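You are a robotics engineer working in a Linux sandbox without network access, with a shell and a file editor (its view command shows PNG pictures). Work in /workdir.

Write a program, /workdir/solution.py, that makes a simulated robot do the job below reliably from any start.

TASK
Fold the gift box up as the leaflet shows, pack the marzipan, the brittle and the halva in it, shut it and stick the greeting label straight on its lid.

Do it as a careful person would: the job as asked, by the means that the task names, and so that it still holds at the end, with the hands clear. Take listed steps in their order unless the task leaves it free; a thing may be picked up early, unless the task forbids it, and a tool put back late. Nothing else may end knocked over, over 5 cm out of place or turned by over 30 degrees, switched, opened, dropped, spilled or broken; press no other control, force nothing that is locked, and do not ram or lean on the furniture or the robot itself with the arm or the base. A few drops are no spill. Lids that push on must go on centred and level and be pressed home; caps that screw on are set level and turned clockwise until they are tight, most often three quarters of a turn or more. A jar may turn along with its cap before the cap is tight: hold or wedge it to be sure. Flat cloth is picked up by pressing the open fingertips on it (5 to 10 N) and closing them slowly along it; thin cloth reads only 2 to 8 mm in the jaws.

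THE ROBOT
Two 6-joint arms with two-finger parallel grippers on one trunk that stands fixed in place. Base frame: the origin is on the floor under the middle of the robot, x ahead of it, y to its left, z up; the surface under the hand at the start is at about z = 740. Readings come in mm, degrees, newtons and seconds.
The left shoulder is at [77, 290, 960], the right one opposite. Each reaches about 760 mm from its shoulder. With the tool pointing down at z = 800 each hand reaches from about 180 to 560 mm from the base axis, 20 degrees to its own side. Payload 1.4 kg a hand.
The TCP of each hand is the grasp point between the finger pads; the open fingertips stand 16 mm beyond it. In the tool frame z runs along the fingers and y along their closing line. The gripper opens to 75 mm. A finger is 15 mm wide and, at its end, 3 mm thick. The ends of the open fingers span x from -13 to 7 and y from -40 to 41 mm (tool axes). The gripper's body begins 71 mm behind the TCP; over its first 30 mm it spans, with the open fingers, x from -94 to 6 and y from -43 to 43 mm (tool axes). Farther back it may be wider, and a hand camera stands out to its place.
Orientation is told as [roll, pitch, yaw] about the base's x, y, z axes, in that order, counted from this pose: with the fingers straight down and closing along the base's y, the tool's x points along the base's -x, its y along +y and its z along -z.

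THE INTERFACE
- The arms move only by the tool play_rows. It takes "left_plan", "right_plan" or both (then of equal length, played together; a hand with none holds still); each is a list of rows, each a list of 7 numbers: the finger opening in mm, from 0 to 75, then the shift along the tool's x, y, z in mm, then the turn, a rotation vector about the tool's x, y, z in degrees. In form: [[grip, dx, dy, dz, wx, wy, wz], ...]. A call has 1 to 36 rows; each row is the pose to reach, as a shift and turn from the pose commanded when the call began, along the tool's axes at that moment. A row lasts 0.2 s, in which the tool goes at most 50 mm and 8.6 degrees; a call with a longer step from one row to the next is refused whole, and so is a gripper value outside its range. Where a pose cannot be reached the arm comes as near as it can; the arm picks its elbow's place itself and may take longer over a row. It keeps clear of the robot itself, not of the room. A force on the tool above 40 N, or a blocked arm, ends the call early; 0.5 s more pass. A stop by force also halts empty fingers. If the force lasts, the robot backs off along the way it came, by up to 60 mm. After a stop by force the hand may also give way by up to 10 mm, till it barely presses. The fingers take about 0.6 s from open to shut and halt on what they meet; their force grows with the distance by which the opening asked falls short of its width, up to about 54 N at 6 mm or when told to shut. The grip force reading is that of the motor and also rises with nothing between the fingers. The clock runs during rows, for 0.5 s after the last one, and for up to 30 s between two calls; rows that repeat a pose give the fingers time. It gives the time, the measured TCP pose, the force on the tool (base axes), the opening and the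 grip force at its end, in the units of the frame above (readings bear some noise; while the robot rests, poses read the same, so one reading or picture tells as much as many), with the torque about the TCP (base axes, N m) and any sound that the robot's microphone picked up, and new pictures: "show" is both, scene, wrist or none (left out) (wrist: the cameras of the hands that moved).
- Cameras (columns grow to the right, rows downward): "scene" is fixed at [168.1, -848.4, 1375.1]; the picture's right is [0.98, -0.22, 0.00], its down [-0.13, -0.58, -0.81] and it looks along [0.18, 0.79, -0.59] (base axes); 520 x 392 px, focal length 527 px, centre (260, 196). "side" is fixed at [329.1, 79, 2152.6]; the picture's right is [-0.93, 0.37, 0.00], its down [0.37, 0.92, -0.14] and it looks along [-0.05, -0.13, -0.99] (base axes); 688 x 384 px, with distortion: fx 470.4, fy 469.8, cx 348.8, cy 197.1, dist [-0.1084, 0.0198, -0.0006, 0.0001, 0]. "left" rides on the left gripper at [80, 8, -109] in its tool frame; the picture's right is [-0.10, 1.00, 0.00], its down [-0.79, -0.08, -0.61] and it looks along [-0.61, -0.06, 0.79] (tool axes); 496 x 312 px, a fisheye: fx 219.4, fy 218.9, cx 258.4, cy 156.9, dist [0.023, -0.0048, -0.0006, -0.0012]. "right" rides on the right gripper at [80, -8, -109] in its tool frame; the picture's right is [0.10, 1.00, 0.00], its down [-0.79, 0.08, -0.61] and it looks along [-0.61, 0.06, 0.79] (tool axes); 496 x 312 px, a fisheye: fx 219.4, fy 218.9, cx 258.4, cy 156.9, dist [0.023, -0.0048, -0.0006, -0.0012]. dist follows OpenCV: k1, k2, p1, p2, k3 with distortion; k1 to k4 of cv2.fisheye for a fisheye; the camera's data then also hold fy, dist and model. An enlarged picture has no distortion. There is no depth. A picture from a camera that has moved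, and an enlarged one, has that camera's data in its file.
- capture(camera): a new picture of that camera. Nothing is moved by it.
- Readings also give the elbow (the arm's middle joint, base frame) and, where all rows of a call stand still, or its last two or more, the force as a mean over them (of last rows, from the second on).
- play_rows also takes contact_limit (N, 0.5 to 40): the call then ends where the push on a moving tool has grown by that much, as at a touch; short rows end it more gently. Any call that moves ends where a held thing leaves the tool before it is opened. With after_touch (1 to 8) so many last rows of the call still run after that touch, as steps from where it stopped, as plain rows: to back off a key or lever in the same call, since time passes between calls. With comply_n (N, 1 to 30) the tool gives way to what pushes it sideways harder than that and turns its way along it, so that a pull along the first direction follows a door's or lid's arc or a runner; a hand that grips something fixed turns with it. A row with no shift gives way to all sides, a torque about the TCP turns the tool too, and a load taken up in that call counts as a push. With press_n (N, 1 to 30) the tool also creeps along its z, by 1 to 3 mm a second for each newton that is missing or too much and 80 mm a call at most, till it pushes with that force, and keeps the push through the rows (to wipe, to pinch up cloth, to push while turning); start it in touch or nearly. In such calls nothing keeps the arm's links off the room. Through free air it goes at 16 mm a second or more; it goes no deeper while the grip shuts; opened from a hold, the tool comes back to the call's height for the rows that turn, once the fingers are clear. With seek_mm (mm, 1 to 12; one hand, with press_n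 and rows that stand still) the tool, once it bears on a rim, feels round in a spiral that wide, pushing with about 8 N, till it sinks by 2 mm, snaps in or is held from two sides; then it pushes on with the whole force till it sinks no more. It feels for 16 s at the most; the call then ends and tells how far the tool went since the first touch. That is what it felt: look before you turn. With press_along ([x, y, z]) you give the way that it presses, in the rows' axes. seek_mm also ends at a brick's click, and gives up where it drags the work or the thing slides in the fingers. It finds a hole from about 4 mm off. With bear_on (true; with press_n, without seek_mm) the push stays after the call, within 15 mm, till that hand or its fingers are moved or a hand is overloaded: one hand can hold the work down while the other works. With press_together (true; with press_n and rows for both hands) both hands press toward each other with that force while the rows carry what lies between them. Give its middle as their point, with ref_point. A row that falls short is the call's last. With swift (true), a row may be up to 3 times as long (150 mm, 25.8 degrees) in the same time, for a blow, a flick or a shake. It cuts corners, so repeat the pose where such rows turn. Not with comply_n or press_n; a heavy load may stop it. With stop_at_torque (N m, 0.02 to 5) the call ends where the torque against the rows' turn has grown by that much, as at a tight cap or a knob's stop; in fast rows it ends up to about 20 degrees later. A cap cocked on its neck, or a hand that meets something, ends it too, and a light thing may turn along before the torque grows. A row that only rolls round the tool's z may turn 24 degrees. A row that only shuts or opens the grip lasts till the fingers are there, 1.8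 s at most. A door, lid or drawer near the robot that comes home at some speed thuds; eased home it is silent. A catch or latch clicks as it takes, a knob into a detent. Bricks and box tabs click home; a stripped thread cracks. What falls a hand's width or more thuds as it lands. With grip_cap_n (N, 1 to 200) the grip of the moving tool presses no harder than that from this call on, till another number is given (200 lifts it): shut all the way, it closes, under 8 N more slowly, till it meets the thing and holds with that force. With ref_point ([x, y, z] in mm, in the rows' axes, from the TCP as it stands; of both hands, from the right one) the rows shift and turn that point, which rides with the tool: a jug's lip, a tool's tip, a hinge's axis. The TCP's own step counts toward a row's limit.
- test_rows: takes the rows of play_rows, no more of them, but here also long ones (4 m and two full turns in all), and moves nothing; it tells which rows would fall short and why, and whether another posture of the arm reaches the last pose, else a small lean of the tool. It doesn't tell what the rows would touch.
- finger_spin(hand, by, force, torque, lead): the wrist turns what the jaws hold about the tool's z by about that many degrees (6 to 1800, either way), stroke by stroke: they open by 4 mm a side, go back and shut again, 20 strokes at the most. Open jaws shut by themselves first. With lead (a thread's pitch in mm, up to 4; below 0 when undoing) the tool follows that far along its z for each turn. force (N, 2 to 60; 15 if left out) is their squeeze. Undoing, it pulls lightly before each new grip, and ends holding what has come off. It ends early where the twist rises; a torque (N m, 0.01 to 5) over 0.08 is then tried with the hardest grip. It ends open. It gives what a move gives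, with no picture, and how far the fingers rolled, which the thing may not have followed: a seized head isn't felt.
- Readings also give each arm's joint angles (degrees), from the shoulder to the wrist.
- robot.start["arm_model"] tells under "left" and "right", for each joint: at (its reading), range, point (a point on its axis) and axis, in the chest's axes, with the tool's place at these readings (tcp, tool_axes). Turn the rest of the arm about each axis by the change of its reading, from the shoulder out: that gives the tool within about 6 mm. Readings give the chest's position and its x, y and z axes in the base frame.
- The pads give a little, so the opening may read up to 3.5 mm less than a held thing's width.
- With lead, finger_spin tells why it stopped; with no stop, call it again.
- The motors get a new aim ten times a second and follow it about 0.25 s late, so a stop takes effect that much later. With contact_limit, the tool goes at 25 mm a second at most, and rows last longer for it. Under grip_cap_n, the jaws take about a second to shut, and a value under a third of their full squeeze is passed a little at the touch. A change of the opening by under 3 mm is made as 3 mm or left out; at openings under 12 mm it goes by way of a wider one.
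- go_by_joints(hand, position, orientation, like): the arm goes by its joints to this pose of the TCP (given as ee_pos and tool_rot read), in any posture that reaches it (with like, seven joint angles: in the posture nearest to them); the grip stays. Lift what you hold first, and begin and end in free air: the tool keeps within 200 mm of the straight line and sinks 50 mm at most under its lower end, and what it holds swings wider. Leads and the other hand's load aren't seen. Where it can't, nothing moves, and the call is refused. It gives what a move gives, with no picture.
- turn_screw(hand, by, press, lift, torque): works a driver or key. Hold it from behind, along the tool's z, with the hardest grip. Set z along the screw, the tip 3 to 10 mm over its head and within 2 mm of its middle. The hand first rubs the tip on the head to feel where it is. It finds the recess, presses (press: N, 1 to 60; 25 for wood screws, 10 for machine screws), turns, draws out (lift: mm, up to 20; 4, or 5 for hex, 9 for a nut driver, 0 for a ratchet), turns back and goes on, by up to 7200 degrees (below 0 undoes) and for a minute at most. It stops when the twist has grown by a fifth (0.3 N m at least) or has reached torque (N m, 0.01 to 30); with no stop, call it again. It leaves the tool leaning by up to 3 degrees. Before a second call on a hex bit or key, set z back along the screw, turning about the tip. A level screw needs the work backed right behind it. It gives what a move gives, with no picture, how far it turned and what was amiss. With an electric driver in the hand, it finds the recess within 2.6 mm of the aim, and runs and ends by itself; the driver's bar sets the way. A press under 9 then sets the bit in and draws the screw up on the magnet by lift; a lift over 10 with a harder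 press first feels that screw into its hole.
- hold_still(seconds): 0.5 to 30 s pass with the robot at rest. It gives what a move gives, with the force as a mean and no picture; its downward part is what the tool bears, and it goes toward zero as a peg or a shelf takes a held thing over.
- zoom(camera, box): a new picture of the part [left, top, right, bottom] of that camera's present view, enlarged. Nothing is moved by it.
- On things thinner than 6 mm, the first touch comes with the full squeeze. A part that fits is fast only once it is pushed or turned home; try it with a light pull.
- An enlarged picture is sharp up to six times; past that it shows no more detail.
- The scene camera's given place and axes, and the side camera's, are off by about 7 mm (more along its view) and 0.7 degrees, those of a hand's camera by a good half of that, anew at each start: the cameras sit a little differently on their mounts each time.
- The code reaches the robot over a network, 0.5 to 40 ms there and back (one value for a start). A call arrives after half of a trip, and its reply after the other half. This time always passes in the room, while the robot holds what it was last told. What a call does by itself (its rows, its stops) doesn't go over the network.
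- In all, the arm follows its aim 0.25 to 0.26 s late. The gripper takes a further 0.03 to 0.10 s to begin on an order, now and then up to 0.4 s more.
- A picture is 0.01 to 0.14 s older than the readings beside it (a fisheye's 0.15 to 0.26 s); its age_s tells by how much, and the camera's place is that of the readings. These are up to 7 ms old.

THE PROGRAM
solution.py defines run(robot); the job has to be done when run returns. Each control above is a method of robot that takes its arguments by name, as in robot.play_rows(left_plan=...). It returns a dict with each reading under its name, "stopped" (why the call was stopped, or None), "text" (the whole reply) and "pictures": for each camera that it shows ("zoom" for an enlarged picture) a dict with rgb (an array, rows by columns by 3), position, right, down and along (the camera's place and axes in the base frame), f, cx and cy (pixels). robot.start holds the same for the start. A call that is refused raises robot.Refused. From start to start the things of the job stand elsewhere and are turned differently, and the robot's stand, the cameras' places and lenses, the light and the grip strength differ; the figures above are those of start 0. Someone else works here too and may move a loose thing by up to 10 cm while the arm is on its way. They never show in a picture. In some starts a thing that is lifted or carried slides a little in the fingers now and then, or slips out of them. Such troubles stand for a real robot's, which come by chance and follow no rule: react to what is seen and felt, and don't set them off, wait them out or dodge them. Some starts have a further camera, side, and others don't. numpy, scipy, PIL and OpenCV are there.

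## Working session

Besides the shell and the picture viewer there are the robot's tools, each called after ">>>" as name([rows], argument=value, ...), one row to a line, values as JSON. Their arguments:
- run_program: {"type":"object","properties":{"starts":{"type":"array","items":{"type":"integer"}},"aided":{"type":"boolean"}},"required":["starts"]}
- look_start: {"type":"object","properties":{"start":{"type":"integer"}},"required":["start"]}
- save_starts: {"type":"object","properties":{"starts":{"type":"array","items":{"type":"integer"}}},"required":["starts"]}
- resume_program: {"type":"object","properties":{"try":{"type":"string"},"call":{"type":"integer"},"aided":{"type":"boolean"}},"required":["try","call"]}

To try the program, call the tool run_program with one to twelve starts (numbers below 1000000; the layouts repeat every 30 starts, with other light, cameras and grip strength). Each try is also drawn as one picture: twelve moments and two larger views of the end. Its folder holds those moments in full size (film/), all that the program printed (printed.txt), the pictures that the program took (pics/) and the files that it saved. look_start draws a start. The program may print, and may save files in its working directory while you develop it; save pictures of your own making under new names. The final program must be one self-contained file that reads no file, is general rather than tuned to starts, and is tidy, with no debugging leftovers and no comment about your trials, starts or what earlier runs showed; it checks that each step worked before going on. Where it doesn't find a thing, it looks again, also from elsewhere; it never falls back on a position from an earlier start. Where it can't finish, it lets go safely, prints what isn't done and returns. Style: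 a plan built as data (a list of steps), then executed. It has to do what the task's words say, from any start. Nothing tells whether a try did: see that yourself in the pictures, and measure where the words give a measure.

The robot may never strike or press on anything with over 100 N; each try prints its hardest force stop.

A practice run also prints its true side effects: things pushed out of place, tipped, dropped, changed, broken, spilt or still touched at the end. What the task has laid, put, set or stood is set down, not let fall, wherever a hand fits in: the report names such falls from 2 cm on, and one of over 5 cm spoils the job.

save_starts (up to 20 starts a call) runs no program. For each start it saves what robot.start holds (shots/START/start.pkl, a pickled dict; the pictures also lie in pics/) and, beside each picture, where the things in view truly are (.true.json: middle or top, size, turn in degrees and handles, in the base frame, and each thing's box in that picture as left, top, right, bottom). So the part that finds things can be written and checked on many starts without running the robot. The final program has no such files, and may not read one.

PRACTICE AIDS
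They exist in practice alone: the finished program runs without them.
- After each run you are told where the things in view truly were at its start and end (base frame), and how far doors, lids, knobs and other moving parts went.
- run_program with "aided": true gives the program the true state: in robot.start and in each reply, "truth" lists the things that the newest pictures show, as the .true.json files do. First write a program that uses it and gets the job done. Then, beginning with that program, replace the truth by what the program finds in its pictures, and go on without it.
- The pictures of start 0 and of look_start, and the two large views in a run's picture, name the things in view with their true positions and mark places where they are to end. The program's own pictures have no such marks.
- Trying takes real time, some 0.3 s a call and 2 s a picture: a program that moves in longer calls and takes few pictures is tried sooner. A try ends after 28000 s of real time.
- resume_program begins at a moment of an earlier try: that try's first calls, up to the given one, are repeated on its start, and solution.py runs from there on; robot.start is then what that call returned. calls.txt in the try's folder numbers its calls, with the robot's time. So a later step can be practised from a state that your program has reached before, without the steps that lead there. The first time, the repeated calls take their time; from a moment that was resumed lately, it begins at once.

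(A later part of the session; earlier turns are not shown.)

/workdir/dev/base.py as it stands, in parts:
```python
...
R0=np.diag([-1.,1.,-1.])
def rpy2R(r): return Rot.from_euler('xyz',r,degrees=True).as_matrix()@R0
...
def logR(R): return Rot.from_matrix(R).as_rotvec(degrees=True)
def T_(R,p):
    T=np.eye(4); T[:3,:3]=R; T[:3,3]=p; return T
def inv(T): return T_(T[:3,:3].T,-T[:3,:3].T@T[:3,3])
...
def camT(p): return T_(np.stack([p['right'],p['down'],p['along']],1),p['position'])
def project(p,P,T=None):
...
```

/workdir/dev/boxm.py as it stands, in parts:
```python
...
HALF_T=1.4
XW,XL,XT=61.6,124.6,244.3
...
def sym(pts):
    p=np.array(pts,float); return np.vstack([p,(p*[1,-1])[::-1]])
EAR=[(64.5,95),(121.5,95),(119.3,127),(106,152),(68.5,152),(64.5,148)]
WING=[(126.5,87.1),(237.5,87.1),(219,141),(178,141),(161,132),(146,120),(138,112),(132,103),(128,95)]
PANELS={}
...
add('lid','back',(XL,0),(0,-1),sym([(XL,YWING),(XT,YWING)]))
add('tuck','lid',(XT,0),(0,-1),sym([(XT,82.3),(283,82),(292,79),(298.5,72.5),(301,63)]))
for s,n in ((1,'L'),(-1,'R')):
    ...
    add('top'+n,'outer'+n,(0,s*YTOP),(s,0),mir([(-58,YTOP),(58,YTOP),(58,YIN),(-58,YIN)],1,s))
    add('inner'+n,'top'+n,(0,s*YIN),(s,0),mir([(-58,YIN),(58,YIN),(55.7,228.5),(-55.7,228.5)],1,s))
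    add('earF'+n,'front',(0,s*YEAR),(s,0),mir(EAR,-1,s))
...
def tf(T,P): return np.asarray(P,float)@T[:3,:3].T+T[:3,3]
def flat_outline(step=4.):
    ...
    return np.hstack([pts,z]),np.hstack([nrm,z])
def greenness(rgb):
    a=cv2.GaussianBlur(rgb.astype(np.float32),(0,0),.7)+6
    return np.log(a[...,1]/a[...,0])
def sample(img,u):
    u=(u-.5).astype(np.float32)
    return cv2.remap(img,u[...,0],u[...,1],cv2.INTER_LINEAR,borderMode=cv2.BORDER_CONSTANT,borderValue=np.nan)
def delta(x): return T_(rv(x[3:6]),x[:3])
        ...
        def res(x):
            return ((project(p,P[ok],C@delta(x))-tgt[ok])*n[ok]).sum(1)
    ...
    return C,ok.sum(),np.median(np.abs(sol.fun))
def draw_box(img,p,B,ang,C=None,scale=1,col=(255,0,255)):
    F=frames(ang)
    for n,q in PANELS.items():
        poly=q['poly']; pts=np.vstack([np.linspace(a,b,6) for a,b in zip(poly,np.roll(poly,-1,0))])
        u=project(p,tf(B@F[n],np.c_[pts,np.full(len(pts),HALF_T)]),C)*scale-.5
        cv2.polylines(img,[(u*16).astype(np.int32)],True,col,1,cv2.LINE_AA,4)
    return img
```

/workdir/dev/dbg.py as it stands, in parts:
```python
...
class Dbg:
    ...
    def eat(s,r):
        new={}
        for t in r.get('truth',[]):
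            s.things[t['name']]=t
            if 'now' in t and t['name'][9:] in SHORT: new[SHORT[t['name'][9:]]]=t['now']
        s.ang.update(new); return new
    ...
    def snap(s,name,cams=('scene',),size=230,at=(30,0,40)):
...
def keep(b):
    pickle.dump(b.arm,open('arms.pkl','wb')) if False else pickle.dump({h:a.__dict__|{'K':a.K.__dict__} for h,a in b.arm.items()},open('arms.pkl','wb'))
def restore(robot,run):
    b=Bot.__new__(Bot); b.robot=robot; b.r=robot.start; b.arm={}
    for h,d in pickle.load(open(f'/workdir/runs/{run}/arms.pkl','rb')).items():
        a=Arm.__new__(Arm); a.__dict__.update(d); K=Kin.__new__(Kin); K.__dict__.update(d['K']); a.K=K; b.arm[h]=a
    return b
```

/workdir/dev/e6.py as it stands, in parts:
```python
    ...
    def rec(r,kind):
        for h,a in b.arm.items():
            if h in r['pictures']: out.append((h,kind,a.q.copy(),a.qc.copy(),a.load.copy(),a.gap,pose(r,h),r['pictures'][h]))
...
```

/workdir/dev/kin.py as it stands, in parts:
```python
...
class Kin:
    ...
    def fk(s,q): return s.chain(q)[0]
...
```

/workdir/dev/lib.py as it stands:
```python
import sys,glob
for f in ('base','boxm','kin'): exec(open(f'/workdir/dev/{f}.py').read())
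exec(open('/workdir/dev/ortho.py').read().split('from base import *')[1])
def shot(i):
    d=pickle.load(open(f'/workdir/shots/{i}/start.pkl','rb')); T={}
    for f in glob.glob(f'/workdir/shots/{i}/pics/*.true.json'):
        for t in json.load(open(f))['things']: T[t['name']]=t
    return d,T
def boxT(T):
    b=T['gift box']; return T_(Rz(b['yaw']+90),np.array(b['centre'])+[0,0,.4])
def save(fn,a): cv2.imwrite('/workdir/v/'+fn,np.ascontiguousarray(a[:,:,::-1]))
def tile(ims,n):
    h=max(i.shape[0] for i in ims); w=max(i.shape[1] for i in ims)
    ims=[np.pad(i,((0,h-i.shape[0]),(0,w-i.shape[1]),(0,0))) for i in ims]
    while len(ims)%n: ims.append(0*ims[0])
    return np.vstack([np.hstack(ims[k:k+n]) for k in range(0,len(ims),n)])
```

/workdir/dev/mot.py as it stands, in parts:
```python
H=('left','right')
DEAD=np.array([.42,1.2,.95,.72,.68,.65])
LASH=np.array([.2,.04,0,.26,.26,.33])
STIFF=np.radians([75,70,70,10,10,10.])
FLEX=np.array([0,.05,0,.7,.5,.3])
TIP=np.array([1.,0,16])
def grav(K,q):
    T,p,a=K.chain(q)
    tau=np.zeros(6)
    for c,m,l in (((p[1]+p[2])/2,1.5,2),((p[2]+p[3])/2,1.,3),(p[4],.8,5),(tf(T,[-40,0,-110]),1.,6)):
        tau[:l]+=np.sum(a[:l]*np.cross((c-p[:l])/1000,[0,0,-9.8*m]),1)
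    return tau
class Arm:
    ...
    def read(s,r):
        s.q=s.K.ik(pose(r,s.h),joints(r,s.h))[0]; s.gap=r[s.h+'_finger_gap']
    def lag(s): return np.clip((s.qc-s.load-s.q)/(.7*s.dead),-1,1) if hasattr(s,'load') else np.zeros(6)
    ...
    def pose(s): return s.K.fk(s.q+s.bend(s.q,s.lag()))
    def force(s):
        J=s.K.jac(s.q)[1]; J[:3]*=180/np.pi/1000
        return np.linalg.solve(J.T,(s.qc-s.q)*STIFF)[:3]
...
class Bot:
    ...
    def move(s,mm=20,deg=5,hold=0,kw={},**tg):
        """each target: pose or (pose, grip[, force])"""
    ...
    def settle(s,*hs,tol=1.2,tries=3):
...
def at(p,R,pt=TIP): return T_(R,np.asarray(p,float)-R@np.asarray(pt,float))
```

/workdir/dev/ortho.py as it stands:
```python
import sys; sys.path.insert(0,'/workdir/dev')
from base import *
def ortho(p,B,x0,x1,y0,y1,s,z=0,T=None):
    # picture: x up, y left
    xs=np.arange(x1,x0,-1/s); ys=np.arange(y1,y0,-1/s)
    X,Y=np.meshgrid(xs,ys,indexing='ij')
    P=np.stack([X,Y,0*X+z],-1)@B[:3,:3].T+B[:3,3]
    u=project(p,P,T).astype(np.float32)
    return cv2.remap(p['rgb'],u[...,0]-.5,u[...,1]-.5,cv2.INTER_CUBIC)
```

```bash
cd /workdir && cat > dev/vis.py <<'EOF'
def robust_fit(res,x,scale,steps=4,prior=None,eps=1e-2):
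    """Gauss-Newton with Cauchy weights; prior: 1/sigma for each unknown"""
    x=np.array(x,float); P=np.zeros(len(x)) if prior is None else np.asarray(prior,float)**2
    for _ in range(steps):
        r=res(x); J=np.stack([(res(x+eps*e)-r)/eps for e in np.eye(len(x))],1)
        d=np.zeros(len(x))
        for _ in range(5):
            w=1/(1+((r+J@d)/scale)**2)/scale**2
            A=J.T@(J*w[:,None])+np.diag(P+1e-9); d=-np.linalg.solve(A,J.T@(w*r)+P*x)
        x=x+d
    return x,res(x),A
OUT=flat_outline(3.)
def green_maps(rgb):
    a=cv2.GaussianBlur(rgb.astype(np.float32),(0,0),.8)
    return np.log((a[...,1]+6)/(a[...,0]+6)),a[...,1]-a[...,0]
def peak(d,s):
    k=np.clip(np.argmax(d,1),1,d.shape[1]-2); a,b,c=np.take_along_axis(d,k[:,None]+[-1,0,1],1).T
    return s[k]+(s[1]-s[0])*np.clip(.5*(a-c)/np.minimum(a-2*b+c,-1e-6),-1,1),b
def green_edges(g,u,n,reach):
    s=np.arange(-reach-2.5,reach+2.6,.5); pts=u[:,None]+s[None,:,None]*n[:,None]
    lg,df=sample(g[0],pts),sample(g[1],pts)
    good=(lg[:,:-8]>.15)&(lg[:,8:]<-.03)
    d=np.nan_to_num(df[:,2:-6]-df[:,6:-2])
    near=cv2.dilate(good.astype(np.uint8),np.ones((1,3),np.uint8))>0
    off,h=peak(np.where(near,d,0),s[4:-4])
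    return off,good.any(1)&(h>4)&(np.abs(off)<=reach)
def fit_flat(p,B,C,reaches=(20,12,8,5,3,3),g=None):
    P0,N=OUT; N=N@B[:3,:3].T
    g=green_maps(p['rgb']) if g is None else g
    for reach in reaches:
        P=tf(B,P0); facing=((C[:3,3]-P)*N).sum(1)>0
        P=P+np.where(facing,-HALF_T,HALF_T)[:,None]*B[:3,2]*FACE+(1-FACE)*HALF_T*B[:3,2]
        u=project(p,P,C); t=project(p,P+np.cross([0,0,1],N),C)-u
        n=np.stack([t[:,1],-t[:,0]],1); n/=np.linalg.norm(n,axis=1)[:,None]
        n*=np.sign(((project(p,P+N,C)-u)*n).sum(1))[:,None]
        off,ok=green_edges(g,u,n,reach)
        tgt=(u+off[:,None]*n)[ok]
        x,r,A=robust_fit(lambda x:((project(p,P[ok],C@delta(x[:6]))-tgt)*n[ok]).sum(1)+x[6],np.zeros(7),max(.4,reach/6),2,prior=[0]*6+[BP])
        C=C@delta(x[:6])
    global LAST; LAST=(ok,r-x[6],((project(p,P+N,C)-u)*n).sum(1)[ok],facing[ok])
    return C,ok.sum(),np.median(np.abs(r)),x[6],A
FACE=0; BP=1
EOF
cat > /tmp/t.py <<'EOF'
exec(open('/workdir/dev/lib.py').read()); exec(open('/workdir/dev/mot.py').read()); exec(open('/workdir/dev/vis.py').read())
np.set_printoptions(precision=2)
for FACE in (0,1):
 acc=[[] for _ in OUT[0]]
 for run in ('28','25','1','16'):
    B,am,out=pickle.load(open(f'runs/009_start{run}/cal.pkl','rb')); o=[]
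    for r in out:
        p=r[-1]
        C,n,e,b,A=fit_flat(p,B,camT(p),(24,16,12,8,5,3,2,2)); o.append((n,e,b))
        for i,v,sc,f in zip(np.flatnonzero(LAST[0]),*LAST[1:]): acc[i].append((-v/sc,f))
    print(FACE,np.mean(o,0),np.std(o,0))
 if FACE==0:
  for i in range(0,len(acc),1):
    a=np.array(acc[i]).reshape(-1,2)
    if OUT[0][i,1]>=0 and len(a)>5 and i%4==0: print(OUT[0][i,:2].round(0),OUT[1][i,:2].round(1),*[f'{np.median(a[a[:,1]==f,0]):.1f}' if (a[:,1]==f).sum()>3 else '-' for f in (0,1)],end=' | ')
EOF
python3 /tmp/t.py
```

```text
0 [360.5    0.17  -0.09] [53.09  0.02  0.09]
0 [352.06   0.15  -0.09] [66.85  0.02  0.11]
0 [342.94   0.15  -0.11] [42.56  0.02  0.12]
0 [340.84   0.16  -0.07] [54.52  0.02  0.06]
[-64.  95.] [0. 1.] - 1.1 | [-124.   87.] [-1. -0.] -0.0 - | [-124.   75.] [-1. -0.] 0.0 - | [-124.   63.] [-1. -0.] -0.1 - | [-124.   51.] [-1. -0.] 0.1 - | [-124.   39.] [-1. -0.] 0.1 - | [-124.   27.] [-1. -0.] 0.1 - | [-124.   15.] [-1. -0.] -0.1 - | [242.  87.] [0. 1.] -0.4 -1.5 | [301.   1.] [ 1. -0.] -0.3 - | [301.  13.] [ 1. -0.] -0.3 - | [301.  25.] [ 1. -0.] -0.3 - | [301.  37.] [ 1. -0.] -0.5 - | [301.  49.] [ 1. -0.] -0.6 - | [301.  60.] [ 1. -0.] -0.8 - | [297.  74.] [0.7 0.7] -1.8 - | [288.  80.] [0.3 0.9] -0.4 -1.3 | [274.  82.] [0. 1.] 0.4 -0.3 | [262.  82.] [0. 1.] 0.4 -0.3 | [250.  82.] [0. 1.] 0.3 -0.1 | [ 62. 159.] [ 1. -0.] -0.5 -1.6 | [-62. 156.] [-1. -0.] -0.1 -0.2 | [-58. 166.] [-1. -0.] 0.4 0.3 | [ 58. 176.] [1. 0.] -0.1 - | [ 57. 188.] [1. 0.] -0.1 - | [ 57. 200.] [1. 0.] -0.2 - | [ 56. 211.] [1. 0.] -0.3 - | [ 56. 223.] [1. 0.] -0.6 - | [ 47. 228.] [0. 1.] -0.3 -0.1 | [ 35. 228.] [0. 1.] 1.4 0.9 | [ 24. 228.] [0. 1.] 1.5 1.6 | [ 12. 228.] [0. 1.] -0.4 -0.1 | [  0. 228.] [0. 1.] -0.4 -0.1 | [-12. 228.] [0. 1.] -0.4 -0.1 | [-24.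 228.] [0. 1.] 1.2 1.4 | [-35. 228.] [0. 1.] 1.3 1.3 | [-47. 228.] [0. 1.] -0.2 -0.3 | [-56. 223.] [-1.  0.] -0.7 -0.2 | [-56. 211.] [-1.  0.] -0.2 -0.0 | [-57. 200.] [-1.  0.] -0.1 0.1 | [-57. 188.] [-1.  0.] -0.0 0.2 | [-58. 176.] [-1.  0.] 0.2 0.3 | [-74. 152.] [0. 1.] -0.5 -0.0 | [-86. 152.] [0. 1.] -0.7 0.0 | [-98. 152.] [0. 1.] -1.0 0.0 | [-109.  147.] [-0.9  0.5] -0.3 - | [-114.  137.] [-0.9  0.5] -0.1 - | [-119.  125.] [-1.   0.1] 0.1 - | [-120.  113.] [-1.   0.1] 0.3 - | [-121.  100.] [-1.   0.1] 0.4 - | [121. 103.] [1.  0.1] 0.1 - | [120. 116.] [1.  0.1] 0.2 - | [118. 129.] [0.9 0.5] -0.0 - | [113. 140.] [0.9 0.5] 0.0 - | [107. 150.] [0.9 0.5] -0.4 - | [ 95. 152.] [0. 1.] -0.2 -0.2 | [ 83. 152.] [0. 1.] -0.2 -0.1 | [ 71. 152.] [0. 1.] -0.3 -0.2 | [234.  98.] [0.9 0.3] -0.4 - | [230. 110.] [0.9 0.3] -0.5 - | [226. 121.] [0.9 0.3] -0.7 - | [222. 133.] [0.9 0.3] -0.8 - | [214. 141.] [0. 1.] -0.4 -0.8 | [202. 141.] [0. 1.] -0.3 -0.5 | [190. 141.] [0. 1.] -0.5 -0.6 | [176. 140.] [-0.5  0.9] -0.6 -0.6 | [166. 135.] [-0.5  0.9] -0.8 -0.6 | [155. 127.] [-0.6  0.8] -0.5 -0.2 | [144. 118.] [-0.7  0.7] -0.5 -0.0 | [135. 108.] [-0.8  0.6] -0.2 0.5 | 1 [359.78   0.18  -0.44] [53.02  0.02  0.11]
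1 [351.62   0.16  -0.5 ] [67.26  0.02  0.16]
1 [342.34   0.16  -0.47] [42.64  0.02  0.14]
1 [339.94   0.17  -0.41] [54.61  0.03  0.12]
```

```bash
cd /workdir && python3 - <<'EOF'
s=open('dev/boxm.py').read()
s=s.replace("EAR=[(64.5,95),(121.5,95),(119.3,127),(106,152),(68.5,152),(64.5,148)]","EAR=[(64.5,95),(121.7,95),(119.4,127),(105.8,151.8),(68.5,151.8),(64.5,148)]")
s=s.replace("WING=[(126.5,87.1),(237.5,87.1),(219,141),(178,141),(161,132),(146,120),(138,112),(132,103),(128,95)]","WING=[(126.5,87.1),(237.2,87.1),(218.3,140.6),(178.3,140.6),(161.3,131.4),(146.3,119.7),(138.3,111.8),(132,103),(128,95)]")
s=s.replace("sym([(XT,82.3),(283,82),(292,79),(298.5,72.5),(301,63)])","sym([(XT,82.5),(283,82.3),(291.5,78.6),(297.2,71.4),(300.6,62)])")
s=s.replace("(55.7,228.5),(-55.7,228.5)","(55.3,228.3),(-55.3,228.3)")
s=s.replace("                q=a+d*s\n","                q=a+d*s\n                if abs(q[1])>227 and 19<abs(q[0])<45: continue\n")
i=s.index('def greenness'); j=s.index('def sample'); s=s[:i]+s[j:]
i=s.index('def fit_flat'); j=s.index('def draw_box'); s=s[:i]+s[j:]
open('dev/boxm.py','w').write(s)
s=open('dev/lib.py').read().replace("('base','boxm','kin')","('base','boxm','vis','kin','mot')"); open('dev/lib.py','w').write(s)
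EOF
cat > dev/cal2.py <<'EOF'
exec(open('/workdir/dev/lib.py').read())
ALL={}; BP=10
for run in sorted(glob.glob('runs/009_*')):
    B,am,out=pickle.load(open(run+'/cal.pkl','rb'))
    D={h:[] for h in H}
    for h,kind,q,qc,load,gap,M,p in out:
        C,n,e,_,A=fit_flat(p,B,camT(p),(24,16,12,8,5,3,2,2))
        D[h].append(dict(kind=kind,q=q,qc=qc,load=load,gap=gap,M=M,C=C,X=inv(M)@camT(p),n=n,e=e,A=A[:6,:6]))
    ALL[run]=(B,am,D)
pickle.dump(ALL,open('v/cal2.pkl','wb'))
EOF
python3 dev/cal2.py
cat > dev/cal3.py <<'EOF'
exec(open('/workdir/dev/lib.py').read())
np.set_printoptions(precision=2)
ALL=pickle.load(open('v/cal2.pkl','rb'))
from scipy.optimize import least_squares
for run,(B,am,D) in ALL.items():
  for h in H:
    K=Kin(am[h]); V=D[h]
    for d in V: d['g']=grav(K,d['q']); d['lag']=np.clip((d['qc']-d['load']-d['q'])/(.7*DEAD),-1,1)
    def res(x,raw=False,use=V[:14]):
        off,mt,fl,la,bx=x.reshape(5,6); o=[]
        for d in use:
            Tp=delta(bx*[1,1,.3,.05,.05,.2])@K.fk(d['q']+off*2+(FLEX+fl*[0,.05,.05,.3,.3,.3])*d['g']-(LASH+la*.15)*d['lag'])
            Tt=d['C']@inv(d['X']@delta(mt*[4,4,4,.4,.4,.4]))
            o.append(np.r_[tf(Tt,TIP)-tf(Tp,TIP),logR(Tt[:3,:3]@Tp[:3,:3].T)*(1 if raw else 3)]+([] if 1 else 0) if 0 else np.r_[tf(Tt,TIP)-tf(Tp,TIP),logR(Tt[:3,:3]@Tp[:3,:3].T)*(1 if raw else 3)])
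        if raw: return np.array(o)
        return np.r_[np.ravel(o)/.6,x]
    s=least_squares(res,np.zeros(30),loss='soft_l1',f_scale=2)
    off,mt,fl,la,bx=s.x.reshape(5,6)
    print(run[-7:],h[0],'res',res(s.x,True).std(0),'off',off*2,'mt',mt*[4,4,4,.4,.4,.4],'\n     flex',FLEX+fl*[0,.05,.05,.3,.3,.3],'lash',LASH+la*.15,'bx',bx*[1,1,.3,.05,.05,.2],'dead',np.median([np.abs(d['qc']-d['q']) for d in V[:14]],0))
    print('     touch cam z',[round(float(tf(d['C']@inv(d['X']@delta(mt*[4,4,4,.4,.4,.4])),TIP)[2]-743),1) for d in V[14:]],'kin err',*res(s.x,True,V[14:])[:,:3])
EOF
python3 dev/cal3.py
```

```text
_start1 l res [0.81 0.76 0.93 0.14 0.15 0.11] off [ 0.08  0.27 -0.12  0.66  0.61  1.67] mt [-1.25  1.08 -4.77 -0.05 -0.06 -0.09] 
     flex [ 0.   -0.01  0.01  0.57  0.48  0.3 ] lash [0.18 0.1  0.05 0.06 0.08 0.13] bx [ 0.58 -0.04 -0.13  0.01  0.01 -0.12] dead [0.22 1.1  0.78 0.86 0.77 0.6 ]
     touch cam z [-0.0, -0.1] kin err [ 0.97  3.56 -0.92] [1.18 2.51 0.16]
_start1 r res [0.6  0.31 0.63 0.12 0.2  0.12] off [-1.2   0.37 -0.55  3.04 -0.41 -0.02] mt [ 0.13  0.36 -5.51 -0.53 -0.1  -0.08] 
     flex [ 0.   -0.    0.02  0.62  0.4   0.31] lash [0.19 0.13 0.07 0.1  0.09 0.23] bx [ 4.72 -0.63 -0.06  0.    0.1   0.7 ] dead [0.31 1.25 0.91 0.7  0.69 0.63]
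     touch cam z [1.2, 1.1] kin err [ 0.63 -3.29  0.26] [ 0.96 -3.35  1.58]
start16 l res [0.97 1.09 1.13 0.17 0.14 0.18] off [-1.36  1.5  -1.1   3.13 -0.47  3.36] mt [ 1.59  0.1   5.11  0.31 -0.39 -0.51] 
     flex [ 0.   -0.05  0.03  0.72  0.32  0.31] lash [0.18 0.09 0.05 0.06 0.08 0.2 ] bx [ 4.34  1.83 -0.15 -0.04  0.07 -0.48] dead [0.33 1.38 1.07 0.75 0.8  0.47]
     touch cam z [-0.6, -0.2] kin err [-0.92  6.64 -2.17] [-1.56  7.06 -0.81]
start16 r res [0.54 0.52 0.54 0.12 0.13 0.1 ] off [-1.58 -0.92  0.86  0.15 -3.27  0.63] mt [ 0.83  1.36 -1.94 -0.33  0.    0.01] 
     flex [0.   0.02 0.01 0.57 0.26 0.3 ] lash [0.1  0.11 0.09 0.09 0.02 0.11] bx [ 1.51 -1.51 -0.01  0.    0.03  0.21] dead [0.32 1.22 1.03 0.68 0.77 0.53]
     touch cam z [0.8, 1.0] kin err [-0.01 -2.05 -1.36] [ 1.13 -1.62 -0.23]
start19 l res [0.42 0.61 0.5  0.16 0.08 0.08] off [ 0.46 -1.27  0.94 -2.2   1.44  4.9 ] mt [-0.33 -2.23 -4.74 -0.05 -0.13 -0.26] 
     flex [ 0.    0.06 -0.04  0.56  0.53  0.3 ] lash [0.15 0.1  0.07 0.07 0.07 0.15] bx [-2.81 -0.74  0.02  0.05 -0.14  0.49] dead [0.27 0.98 0.95 0.75 0.65 0.64]
     touch cam z [-0.4, -0.7] kin err [-0.19  2.67 -1.47] [ 0.23  2.53 -1.3 ]
start19 r res [0.47 0.51 0.42 0.12 0.11 0.15] off [-0.38 -0.04 -0.49  1.43  0.53  0.94] mt [-2.12 -1.89 -0.09  0.06 -0.22 -0.07] 
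     flex [0.   0.03 0.03 0.59 0.25 0.31] lash [ 0.16 -0.06  0.03  0.12  0.03  0.2 ] bx [ 1.9  -0.59 -0.03 -0.01  0.03  0.34] dead [0.3  0.78 0.92 0.74 0.64 0.64]
     touch cam z [0.8, 0.4] kin err [ 2.16 -3.52  0.39] [ 2.82 -3.29  0.68]
start21 l res [0.27 0.18 0.44 0.09 0.08 0.07] off [-0.27  0.44 -0.56  2.16  0.03 -1.49] mt [ 2.8   2.26  6.7  -0.13  0.11  0.08] 
     flex [ 0.    0.   -0.    0.66  0.42  0.29] lash [ 0.22  0.07 -0.   -0.01  0.14  0.1 ] bx [ 1.95 -0.31 -0.    0.03  0.06 -0.46] dead [0.25 1.24 0.97 0.54 0.62 0.54]
     touch cam z [0.6, 0.7] kin err [0.89 2.02 0.69] [0.62 1.68 1.49]
start21 r res [0.47 0.48 0.51 0.11 0.12 0.08] off [-0.81 -0.19  0.44  0.55  0.01 -0.2 ] mt [ 0.4   0.32 -4.73 -0.62 -0.21 -0.18] 
     flex [0.   0.01 0.02 0.57 0.36 0.3 ] lash [0.21 0.18 0.14 0.11 0.12 0.16] bx [ 1.48  0.94 -0.06 -0.04  0.05  0.39] dead [0.27 1.3  0.81 0.73 0.77 0.61]
     touch cam z [-0.0, 0.3] kin err [ 1.05 -2.16  0.59] [-0.11 -2.02  1.62]
start25 l res [0.65 0.48 0.77 0.16 0.12 0.13] off [ 0.11 -1.02  0.47  0.47  2.03 -1.61] mt [ 3.65 -3.15  4.1   0.36 -0.07 -0.08] 
     flex [0.   0.04 0.02 0.87 0.23 0.3 ] lash [0.16 0.01 0.01 0.07 0.12 0.18] bx [ 1.53 -1.03  0.    0.06  0.04 -0.44] dead [0.29 1.24 0.74 0.58 0.71 0.68]
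     touch cam z [1.0, 0.9] kin err [ 0.08  2.13 -0.19] [0.45 2.62 0.78]
start25 r res [0.44 0.36 0.55 0.13 0.1  0.14] off [-0.07 -1.6   1.57 -1.77  0.51  0.23] mt [-0.    1.53 -3.98 -0.11 -0.05 -0.03] 
     flex [ 0.    0.06 -0.01  0.4   0.4   0.31] lash [ 0.17  0.04 -0.    0.06  0.07  0.18] bx [-0.54  0.74 -0.06 -0.11 -0.05 -0.08] dead [0.27 1.18 1.06 0.86 0.65 0.55]
     touch cam z [0.1, -0.4] kin err [ 0.96 -1.32 -0.94] [ 1.36 -1.91 -0.69]
start28 l res [0.48 0.46 0.57 0.14 0.11 0.09] off [ 0.41 -0.87  0.31 -2.16 -0.38  1.71] mt [-2.48  0.51 -5.59 -0.16 -0.2  -0.16] 
     flex [0.   0.07 0.   0.68 0.54 0.31] lash [0.2  0.07 0.07 0.12 0.11 0.17] bx [-3.28 -0.68 -0.12  0.05 -0.15  0.58] dead [0.36 1.05 0.74 0.75 0.69 0.53]
     touch cam z [-0.2, -0.3] kin err [ 1.64  2.42 -1.37] [ 1.88  1.95 -0.46]
start28 r res [0.52 0.45 0.5  0.08 0.14 0.09] off [-0.06 -0.02  0.2   0.6   0.69  1.5 ] mt [-1.2   2.35 -3.04 -0.32  0.09  0.17] 
     flex [ 0.   -0.01  0.01  0.49  0.33  0.3 ] lash [0.19 0.11 0.07 0.11 0.03 0.17] bx [ 1.28 -0.4  -0.1   0.01  0.03  0.24] dead [0.34 1.12 0.88 0.79 0.85 0.67]
     touch cam z [0.2, 0.1] kin err [ 0.93 -2.7  -0.96] [ 1.3  -2.57 -0.07]
```

```bash
cd /workdir && cat > dev/cal3.py <<'EOF'
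exec(open('/workdir/dev/lib.py').read())
np.set_printoptions(precision=2)
ALL=pickle.load(open('v/cal2.pkl','rb'))
FLEX=np.array([0,.02,.01,.6,.38,.3]); LASH=np.array([.18,.08,.05,.08,.08,.16])
QM=np.array([35,35,90,55,85,0.])
def terms(d,name):
    q=d['q']
    if name=='off': return 2*np.ones(6)
    if name=='flex': return np.array([0,.05,.05,.3,.3,.3])*d['g']
    if name=='lash': return -.1*d['lag']
    if name=='gain': return (q-QM)/60*.5
    if name=='quad': return ((q-QM)/60)**2*.5
    if name=='load': return d['load']*.2
for names in (['off'],['off','flex','lash'],['off','gain'],['off','gain','quad'],['off','flex','lash','gain','quad']):
  R=[]; X=[]
  for run,(B,am,D) in ALL.items():
   for h in H:
    K=Kin(am[h]); V=D[h]
    for d in V: d['g']=grav(K,d['q']); d['lag']=np.clip((d['qc']-d['load']-d['q'])/(.7*DEAD),-1,1); d['t']=np.array([terms(d,n) for n in names])
    def res(x,raw=False,use=V[:15]):
        x=x.reshape(-1,6); mt,bx=x[:2]; o=[]
        for d in use:
            Tp=delta(bx*[1,1,.3,.05,.05,.2])@K.fk(d['q']+(x[2:]*d['t']).sum(0)+FLEX*d['g']-LASH*d['lag'])
            Tt=d['C']@inv(d['X']@delta(mt*[4,4,4,.4,.4,.4]))
            o.append(np.r_[tf(Tt,TIP)-tf(Tp,TIP),logR(Tt[:3,:3]@Tp[:3,:3].T)*(1 if raw else 3)])
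        if raw: return np.array(o)
        return np.ravel(o)/.6
    x,_,_=robust_fit(res,np.zeros(12+6*len(names)),3,3,np.ones(12+6*len(names)))
    R.append(res(x,True)); X.append(x.reshape(-1,6)[2:])
  R=np.array(R); print(names,np.sqrt((R[:,:14]**2).mean((0,1))),np.sqrt((R[:,14]**2).mean(0)))
  X=np.array(X)
  for k,n in enumerate(names): print('   ',n,X[0::2,k].mean(0),X[1::2,k].mean(0),X[:,k].std(0))
EOF
time python3 dev/cal3.py
```

```text
['off'] [0.82 0.87 1.17 0.17 0.17 0.13] [1.22 3.05 1.77 0.4  0.13 0.11]
    off [-0.01 -0.12 -0.03  0.19  0.23  0.71] [-0.29 -0.08 -0.14  0.46 -0.15  0.23] [0.36 0.41 0.5  0.89 0.62 0.87]
['off', 'flex', 'lash'] [0.78 0.85 0.94 0.17 0.18 0.13] [1.02 3.1  1.42 0.42 0.16 0.11]
    off [-0.02 -0.11 -0.02  0.2   0.23  0.7 ] [-0.29 -0.01 -0.14  0.44 -0.15  0.23] [0.36 0.55 0.54 0.89 0.62 0.87]
    flex [ 0.    0.08 -0.07 -0.02 -0.04 -0.  ] [ 0.   -0.25  0.02  0.05 -0.13 -0.  ] [0.   0.51 0.13 0.2  0.13 0.  ]
    lash [-0.07 -0.02 -0.06 -0.06  0.06 -0.09] [-0.1   0.03 -0.01  0.03 -0.08 -0.04] [0.18 0.32 0.13 0.1  0.18 0.09]
['off', 'gain'] [0.74 0.8  0.89 0.17 0.18 0.13] [0.73 2.92 1.3  0.42 0.2  0.12]
    off [-0.03 -0.06 -0.02  0.17  0.23  0.71] [-0.32 -0.03 -0.18  0.44 -0.14  0.24] [0.36 0.48 0.61 0.91 0.62 0.87]
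    gain [-0.3   0.13 -0.03  0.1   0.05 -0.13] [-0.35 -0.19  0.19  0.07  0.24 -0.14] [0.29 0.6  0.35 0.17 0.28 0.11]
['off', 'gain', 'quad'] [0.72 0.79 0.87 0.17 0.18 0.13] [0.71 2.88 1.28 0.42 0.21 0.12]
    off [-0.04 -0.06 -0.03  0.18  0.23  0.72] [-0.32 -0.02 -0.18  0.43 -0.14  0.24] [0.36 0.48 0.61 0.91 0.62 0.87]
    gain [-0.29  0.07  0.02  0.09  0.04 -0.11] [-0.32 -0.18  0.18  0.07  0.22 -0.14] [0.28 0.57 0.32 0.18 0.26 0.11]
    quad [ 0.05 -0.09 -0.1  -0.11 -0.05 -0.07] [ 0.13  0.02 -0.06 -0.07 -0.1  -0.05] [0.16 0.21 0.11 0.11 0.11 0.12]
['off', 'flex', 'lash', 'gain', 'quad'] [0.71 0.77 0.82 0.17 0.18 0.12] [0.68 2.82 1.16 0.41 0.22 0.12]
    off [-0.04 -0.06 -0.03  0.18  0.23  0.72] [-0.32  0.01 -0.18  0.43 -0.13  0.24] [0.35 0.53 0.6  0.9  0.62 0.87]
    flex [ 0.   -0.01 -0.04  0.09 -0.02 -0.  ] [ 0.   -0.14 -0.   -0.02 -0.06 -0.  ] [0.   0.18 0.07 0.13 0.07 0.01]
    lash [-0.11 -0.   -0.11 -0.04  0.07 -0.14] [-0.15  0.01 -0.    0.04 -0.01 -0.09] [0.17 0.25 0.14 0.09 0.15 0.08]
    gain [-0.31  0.09 -0.02  0.1   0.05 -0.13] [-0.34 -0.14  0.16  0.06  0.22 -0.16] [0.26 0.5  0.28 0.16 0.24 0.1 ]
    quad [ 0.07 -0.09 -0.1  -0.11 -0.05 -0.08] [ 0.14  0.03 -0.05 -0.07 -0.1  -0.05] [0.14 0.2  0.11 0.1  0.1  0.12]
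real	0m26.496s
user	0m26.604s
sys	0m0.068s
```

```bash
cd /workdir && python3 - <<'EOF'
s=open('dev/mot.py').read()
s=s.replace("LASH=np.array([.2,.04,0,.26,.26,.33])","LASH=np.array([.18,.08,.05,.08,.08,.16])").replace("FLEX=np.array([0,.05,0,.7,.5,.3])","FLEX=np.array([0,.02,.01,.6,.38,.3])")
s=s.replace("DEAD=np.array([.42,1.2,.95,.72,.68,.65])","DEAD=np.array([.34,1.2,.93,.74,.72,.62])")
s=s.replace("    def force(s):","    def camera(s,p): return s.pose()@inv(s.K.fk(s.q))@camT(p)@delta(s.mount)\n    def force(s):")
open('dev/mot.py','w').write(s)
EOF
cat > dev/cal.py <<'EOF'
def calibrate(b,B):
    cx=np.clip(B[0,3]+50,330,450); cy=B[1,3]*.7
    views={h:[] for h in H}
    for dx,dy,z,r,p,y in ((-20,150,940,10,0,0),(20,120,880,0,-22,-30),(-30,170,870,42,10,5),(40,190,900,35,-18,55),(0,130,870,8,16,70),(10,170,860,25,0,20)):
        tg={h:(T_(rpy2R([-s*r,p,-s*y]),[cx+dx,cy+s*dy,z]),75) for h,s in zip(H,(1,-1))}
        r=b.move(mm=35,deg=7,hold=2,kw=dict(show='wrist'),**tg)
        for h,a in b.arm.items():
            p=r['pictures'][h]
            C,n,e,_,_=fit_flat(p,B,a.camera(p),(24,16,12,8,5,3,2,2))
            views[h].append((a.q.copy(),a.bend(a.q,a.lag())-a.off,inv(a.K.fk(a.q))@camT(p),C,np.abs(a.qc-a.q)))
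    SIG=np.array([1,1.2,1.2,2,1.5,2,2.5,2.5,4.5,.3,.3,.3])
    for h,a in b.arm.items():
        def res(x):
            o=[]
            for q,bend,X,C,_ in views[h]:
                Tp=a.K.fk(q+bend+x[:6]); Tt=C@inv(X@delta(x[6:]))
                o.append(np.r_[tf(Tt,TIP)-tf(Tp,TIP),logR(Tt[:3,:3]@Tp[:3,:3].T)*4])
            return np.ravel(o)/1.6
        x,r,_=robust_fit(lambda x:res(x)*2,np.zeros(12),2,3,1/SIG)
        a.off,a.mount=x[:6],x[6:]; a.goal=a.pose()
        a.dead=.5*DEAD+.5*np.median([v[4] for v in views[h]],0)
        print(h,x,'rms',r.std()*.8)
EOF
cat > dev/e7.py <<'EOF'
def run(robot):
    b=Bot(robot); d=Dbg(b); B=d.B()
    calibrate(b,B)
    b.move(mm=35,deg=7,left=T_(R0,[350,200,900]),right=T_(R0,[350,-200,900]))
    d.snap('cal')
    keep(b)
EOF
cat > dev/mk.sh <<'EOF'
#!/bin/sh
cd /workdir; cat dev/base.py dev/boxm.py dev/vis.py dev/kin.py dev/mot.py dev/dbg.py dev/cal.py dev/$1.py > solution.py
EOF
chmod +x dev/mk.sh; dev/mk.sh e7; python3 - <<'EOF'
exec(open('/workdir/dev/lib.py').read())
for i in range(30):
    d,T=shot(i); b=T['gift box']; print(i,b['centre'][:2],b['yaw']+90,end=' | ')
d,T=shot(28); m=d['arm_model']['left']; print(); print(np.array(m['axis']),np.array(m['point']),m['range'],m['at'])
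EOF
```

```text
0 [288.0, -128.0] -7.0 | 1 [379.0, -35.0] -3.0 | 2 [274.0, 2.0] -28.0 | 3 [235.0, -115.0] -3.0 | 4 [397.0, -82.0] -30.0 | 5 [242.0, -21.0] -2.0 | 6 [304.0, 100.0] 32.0 | 7 [317.0, -31.0] -7.0 | 8 [258.0, -9.0] 4.0 | 9 [295.0, -152.0] 23.0 | 10 [279.0, -105.0] 3.0 | 11 [276.0, -7.0] 21.0 | 12 [462.0, -98.0] -29.0 | 13 [299.0, -137.0] 28.0 | 14 [282.0, 16.0] 6.0 | 15 [315.0, -141.0] 4.0 | 16 [360.0, -109.0] -8.0 | 17 [317.0, 89.0] -8.0 | 18 [345.0, -86.0] 18.0 | 19 [258.0, 31.0] 4.0 | 20 [268.0, -120.0] 2.0 | 21 [409.0, 16.0] 4.0 | 22 [341.0, -159.0] 19.0 | 23 [450.0, -157.0] -11.0 | 24 [348.0, -42.0] -16.0 | 25 [353.0, -28.0] -8.0 | 26 [288.0, 24.0] -26.0 | 27 [310.0, -24.0] 10.0 | 28 [329.0, 10.0] 4.0 | 29 [428.0, -21.0] 17.0 | 
[[ 0.   0.  -1. ]
 [-0.8  0.7  0. ]
 [ 0.   0.   0. ]
 [-0.8  0.7  0. ]
 [-0.8  0.7  0. ]
 [ 0.7  0.8  0. ]
 [ 0.  -0.   1. ]] [[ 60.  300.  -40.9]
 [ 73.2 315.    0. ]
 [ 73.2 315.    0. ]
 [ 79.8 322.5 263.8]
 [245.8 512.3 256.8]
 [271.8 542.1 182.9]
 [245.6 512.5 147.5]] [[-148.0, 173.0], [-88.0, 118.0], [0.0, 0.0], [2.0, 175.0], [-88.0, 88.0], [2.0, 178.0], [-118.0, 118.0]] [-48.81, 2.16, 0.0, 103.18, 74.62, 90.39, -48.46]
```

>>> run_program(starts=[28], aided=true)

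```text
start 28: the program ran to its end; ended at 19 s after 8 calls; force stops 0; side effects: none; picture: runs/010_start28/film.png
truly, at the start (base frame, mm): gift box middle [329.0, 10.0, 741.0], turned -86.0 degrees; marzipan middle [450.0, 361.0, 757.0], turned -63.0 degrees; gift box inside top [333.0, 10.0, 743.0], turned -86.0 degrees; brittle middle [520.0, 404.0, 756.0], turned -59.0 degrees; halva middle [590.0, 446.0, 757.0], turned -55.0 degrees; greeting label middle [449.0, -299.0, 815.0], turned -61.0 degrees; gift box front wall middle [237.0, 4.0, 741.0], turned to -0.0 degrees (shut 90.0, open 0.0); gift box right front ear middle [246.0, -118.0, 741.0], turned to -0.0 degrees (shut 90.0, open 0.0); gift box right outer wall middle [338.0, -120.0, 741.0], turned to 0.0 degrees (shut 90.0, open 0.0); gift box right wall top middle [341.0, -154.0, 741.0], turned to 0.0 degrees (shut 90.0, open 0.0); gift box right inner wall middle [343.0, -189.0, 741.0], turned to 0.0 degrees (shut 90.0, open 0.0); gift box back wall middle [422.0, 16.0, 741.0], turned to -0.0 degrees (shut 90.0, open 0.0); gift box right back ear middle [429.0, -106.0, 741.0], turned to 0.0 degrees (shut 90.0, open 0.0); gift box left front ear middle [229.0, 126.0, 741.0], turned to -0.0 degrees (shut 90.0, open 0.0); gift box left outer wall middle [320.0, 140.0, 741.0], turned to 0.0 degrees (shut 90.0, open 0.0); gift box left wall top middle [318.0, 174.0, 741.0], turned to 0.0 degrees (shut 90.0, open 0.0)
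truly, at the end (base frame, mm): gift box middle [329.0, 10.0, 741.0], turned -86.0 degrees; marzipan middle [450.0, 361.0, 757.0], turned -63.0 degrees; gift box inside top [333.0, 10.0, 743.0], turned -86.0 degrees; brittle middle [520.0, 404.0, 756.0], turned -59.0 degrees; halva middle [590.0, 446.0, 757.0], turned -55.0 degrees; greeting label middle [449.0, -299.0, 815.0], turned -61.0 degrees; gift box right inner wall middle [343.0, -189.0, 741.0], turned to 0.0 degrees (shut 90.0, open 0.0); gift box left inner wall middle [316.0, 209.0, 741.0], turned to 0.0 degrees (shut 90.0, open 0.0); gift box right wall top middle [341.0, -154.0, 741.0], turned to 0.0 degrees (shut 90.0, open 0.0); gift box left wall top middle [318.0, 174.0, 741.0], turned to 0.0 degrees (shut 90.0, open 0.0); gift box left outer wall middle [320.0, 140.0, 741.0], turned to 0.0 degrees (shut 90.0, open 0.0); gift box right outer wall middle [338.0, -120.0, 741.0], turned to 0.0 degrees (shut 90.0, open 0.0); gift box left back ear middle [412.0, 138.0, 741.0], turned to 0.0 degrees (shut 90.0, open 0.0); label feeder middle [484.0, -279.0, 777.0], turned -61.0 degrees; gift box right back ear middle [429.0, -106.0, 741.0], turned to 0.0 degrees (shut 90.0, open 0.0); gift box right front ear middle [246.0, -118.0, 741.0], turned to -0.0 degrees (shut 90.0, open 0.0)
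truly, parts that move: gift box front wall turns from 90 (shut) to 0 (open) degrees: -0 at the start, -0 to -0 on the way, -0 at the end; gift box right front ear turns from 90 (shut) to 0 (open) degrees: -0 at the start, -0 to -0 on the way, -0 at the end; gift box right outer wall turns from 90 (shut) to 0 (open) degrees: 0 at the start, 0 to 0 on the way, 0 at the end; gift box right wall top turns from 90 (shut) to 0 (open) degrees: 0 at the start, 0 to 0 on the way, 0 at the end; gift box right inner wall turns from 90 (shut) to 0 (open) degrees: 0 at the start, 0 to 0 on the way, 0 at the end; gift box back wall turns from 90 (shut) to 0 (open) degrees: -0 at the start, -0 to -0 on the way, -0 at the end; gift box right back ear turns from 90 (shut) to 0 (open) degrees: 0 at the start, 0 to 0 on the way, 0 at the end; gift box left front ear turns from 90 (shut) to 0 (open) degrees: -0 at the start, -0 to -0 on the way, -0 at the end
unreachable left [419. 197. 900.] [-35. -18. -55.] [  6.3  46.8  63.1  88.   55.3 -60.3] 5.939252366791636
unreachable left [419. 197. 900.] [-35. -18. -55.] [  6.3  46.8  63.1  88.   55.3 -60.3] 5.939252366798909
unreachable left [419. 197. 900.] [-35. -18. -55.] [  6.3  46.8  63.1  88.   55.3 -60.3] 5.939252366791631
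left [ 0.5 -1.3  1.1 -2.  -0.4  2.1 -1.  -1.6 -6.9 -0.3 -0.  -0. ] rms 2.4428423074999284
right [-0.   0.2 -0.8  1.1  0.6  1.4 -1.4  2.1 -2.1 -0.2 -0.   0.1] rms 1.9222140977063724
#0 cal box [329.0, 10.0, 741.0] 4.0 tilt 0  | l [ 39.3 194.7 139.8] e[ 5.6  7.  -2.7] g75 r [   4.9 -214.5  140. ] e[-0.1 -3.6 -2.5] g75
```

```bash
cd /workdir && cat >> dev/dbg.py <<'EOF'
class Rec:
    """records every reply, for replay without the robot"""
    def __init__(s,robot):
        s._r=robot; s.start=robot.start; s.Refused=robot.Refused; s._f=open('rec.pkl','wb'); pickle.dump(('start',{},dict(robot.start)),s._f); s._f.flush()
    def __getattr__(s,n):
        def f(**k):
            r=getattr(s._r,n)(**k); pickle.dump((n,k,dict(r)),s._f); s._f.flush(); return r
        return f
EOF
cat >> dev/lib.py <<'EOF'
def lastrun():
    import os
    return sorted(glob.glob('/workdir/runs/*'))[-1]
def loadrec(run):
    f=open((glob.glob(f'/workdir/runs/{run}*')[0] if run!='-' else lastrun())+'/rec.pkl','rb'); o=[]
    while True:
        try: o.append(pickle.load(f))
        except EOFError: return o
class Replay:
    class Refused(Exception): pass
    def __init__(s,run): s.rec=loadrec(run); s.start=s.rec[0][2]; s.i=0
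    def __getattr__(s,n):
        def f(**k):
            s.i+=1; assert s.rec[s.i][0]==n,(s.i,n,s.rec[s.i][0]); return s.rec[s.i][2]
        return f
EOF
sed -i 's/    b=Bot(robot); d=Dbg(b); B=d.B()/    robot=Rec(robot); b=Bot(robot); d=Dbg(b); B=d.B()/' dev/e7.py
sed -i 's/(40,190,900,35,-18,55)/(40,190,890,25,-18,40)/; s/hold=2,kw/hold=3,kw/' dev/cal.py
sed -i "s/        print(h,x,'rms',r.std()\*.8)/        print(h,x,'rms',r.std()*.8,np.abs(r).reshape(-1,6).max(1)*.8)/" dev/cal.py; dev/mk.sh e7; cat runs/010_start28/calls.txt
```

```text
1 3.4 s play_rows
2 5.8 s play_rows
3 8.9 s play_rows
4 11.8 s play_rows
5 13.8 s play_rows
6 16.9 s play_rows
7 18.8 s play_rows
8 18.8 s zoom
```

>>> run_program(starts=[28], aided=true)

```text
start 28: the program ran to its end; ended at 20 s after 8 calls; force stops 0; side effects: none; picture: runs/011_start28/film.png
truly, at the start (base frame, mm): gift box middle [329.0, 10.0, 741.0], turned -86.0 degrees; marzipan middle [450.0, 361.0, 757.0], turned -63.0 degrees; gift box inside top [333.0, 10.0, 743.0], turned -86.0 degrees; brittle middle [520.0, 404.0, 756.0], turned -59.0 degrees; halva middle [590.0, 446.0, 757.0], turned -55.0 degrees; greeting label middle [449.0, -299.0, 815.0], turned -61.0 degrees; gift box front wall middle [237.0, 4.0, 741.0], turned to -0.0 degrees (shut 90.0, open 0.0); gift box right front ear middle [246.0, -118.0, 741.0], turned to -0.0 degrees (shut 90.0, open 0.0); gift box right outer wall middle [338.0, -120.0, 741.0], turned to 0.0 degrees (shut 90.0, open 0.0); gift box right wall top middle [341.0, -154.0, 741.0], turned to 0.0 degrees (shut 90.0, open 0.0); gift box right inner wall middle [343.0, -189.0, 741.0], turned to 0.0 degrees (shut 90.0, open 0.0); gift box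 back wall middle [422.0, 16.0, 741.0], turned to -0.0 degrees (shut 90.0, open 0.0); gift box right back ear middle [429.0, -106.0, 741.0], turned to 0.0 degrees (shut 90.0, open 0.0); gift box left front ear middle [229.0, 126.0, 741.0], turned to -0.0 degrees (shut 90.0, open 0.0); gift box left outer wall middle [320.0, 140.0, 741.0], turned to 0.0 degrees (shut 90.0, open 0.0); gift box left wall top middle [318.0, 174.0, 741.0], turned to 0.0 degrees (shut 90.0, open 0.0)
truly, at the end (base frame, mm): gift box middle [329.0, 10.0, 741.0], turned -86.0 degrees; marzipan middle [450.0, 361.0, 757.0], turned -63.0 degrees; gift box inside top [333.0, 10.0, 743.0], turned -86.0 degrees; brittle middle [520.0, 404.0, 756.0], turned -59.0 degrees; halva middle [590.0, 446.0, 757.0], turned -55.0 degrees; greeting label middle [449.0, -299.0, 815.0], turned -61.0 degrees; gift box right inner wall middle [343.0, -189.0, 741.0], turned to 0.0 degrees (shut 90.0, open 0.0); gift box right wall top middle [341.0, -154.0, 741.0], turned to 0.0 degrees (shut 90.0, open 0.0); gift box left inner wall middle [316.0, 209.0, 741.0], turned to 0.0 degrees (shut 90.0, open 0.0); gift box left wall top middle [318.0, 174.0, 741.0], turned to 0.0 degrees (shut 90.0, open 0.0); gift box right outer wall middle [338.0, -120.0, 741.0], turned to 0.0 degrees (shut 90.0, open 0.0); gift box left outer wall middle [320.0, 140.0, 741.0], turned to 0.0 degrees (shut 90.0, open 0.0); gift box left back ear middle [412.0, 138.0, 741.0], turned to 0.0 degrees (shut 90.0, open 0.0); label feeder middle [484.0, -279.0, 777.0], turned -61.0 degrees; gift box right back ear middle [429.0, -106.0, 741.0], turned to 0.0 degrees (shut 90.0, open 0.0); gift box right front ear middle [246.0, -118.0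, 741.0], turned to -0.0 degrees (shut 90.0, open 0.0)
truly, parts that move: gift box front wall turns from 90 (shut) to 0 (open) degrees: -0 at the start, -0 to -0 on the way, -0 at the end; gift box right front ear turns from 90 (shut) to 0 (open) degrees: -0 at the start, -0 to -0 on the way, -0 at the end; gift box right outer wall turns from 90 (shut) to 0 (open) degrees: 0 at the start, 0 to 0 on the way, 0 at the end; gift box right wall top turns from 90 (shut) to 0 (open) degrees: 0 at the start, 0 to 0 on the way, 0 at the end; gift box right inner wall turns from 90 (shut) to 0 (open) degrees: 0 at the start, 0 to 0 on the way, 0 at the end; gift box back wall turns from 90 (shut) to 0 (open) degrees: -0 at the start, -0 to -0 on the way, -0 at the end; gift box right back ear turns from 90 (shut) to 0 (open) degrees: 0 at the start, 0 to 0 on the way, 0 at the end; gift box left front ear turns from 90 (shut) to 0 (open) degrees: -0 at the start, -0 to -0 on the way, -0 at the end
left [ 0.3 -1.4  1.4 -2.1 -0.5  2.1 -2.5 -1.7 -6.8 -0.3 -0.1 -0. ] rms 1.2750129420720437 [0.9 1.5 2.1 1.5 3.7 1.5]
right [-0.1  0.2 -0.8  1.   0.4  1.4 -1.3  2.4 -1.6 -0.2 -0.   0.1] rms 0.7988544427500445 [1.4 1.4 0.9 0.7 1.5 1.9]
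#0 cal box [329.0, 10.0, 741.0] 4.0 tilt 0  | l [ 38.8 192.4 141. ] e[ 5.3  4.7 -1.5] g75 r [   5.  -210.1  138.7] e[-0.3  0.7 -3.8] g75
```

```bash
cd /workdir && cat > dev/e8.py <<'EOF'
def run(robot):
    robot=Rec(robot); b=restore(robot,'011_start28'); d=Dbg(b); d.eat(robot.capture(camera='scene')); B=d.B()
    def P(p,rpy,pt=TIP): return B@at(p,rpy2R(rpy),pt)
    def W(f): return B[:3,:3]@f
    o=[-45,0,0]; lo=[1,16.5,16]
    b.move(right=(P([0,-20,40],[0,0,0]),0),left=(P([0,245,30],o,lo),30)); b.settle('left','right')
    b.move(right=[P([0,-20,1.5],[0,0,0]),(P([0,-20,1.5],[0,0,0]),0,[0,0,-12])],mm=10)
    b.move(left=[P([0,238,-0.5],o,lo),(P([0,238,-0.5],o,lo),30,[0,0,-2])],mm=8)
    d.snap('down',('scene','left'),at=(0,200,20),size=80)
    b.move(left=[(P([0,229,-0.5],o,lo),30,[0,0,-2]),(P([0,229,-0.5],o,lo),30,W([0,-4,-1]))],mm=4)
    d.snap('in',('scene','left'),at=(0,200,20),size=80)
    for a in (3,8,15,30,50,70,90):
        c,s=np.cos(np.radians(a)),np.sin(np.radians(a))
        b.move(left=[(P([0,98.35+130*c,130*s],o,lo),30,W([0,-4*c+s,-4*s+c]))],mm=4)
        d.snap('up',('scene','left'),at=(0,150,40),size=130)
    b.move(left=[(P([0,200,150],o,lo),30)],mm=10)
    d.snap('off',('scene','left'),at=(0,150,40),size=130)
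    keep(b)
EOF
dev/mk.sh e8
```

```text
(no output)
```

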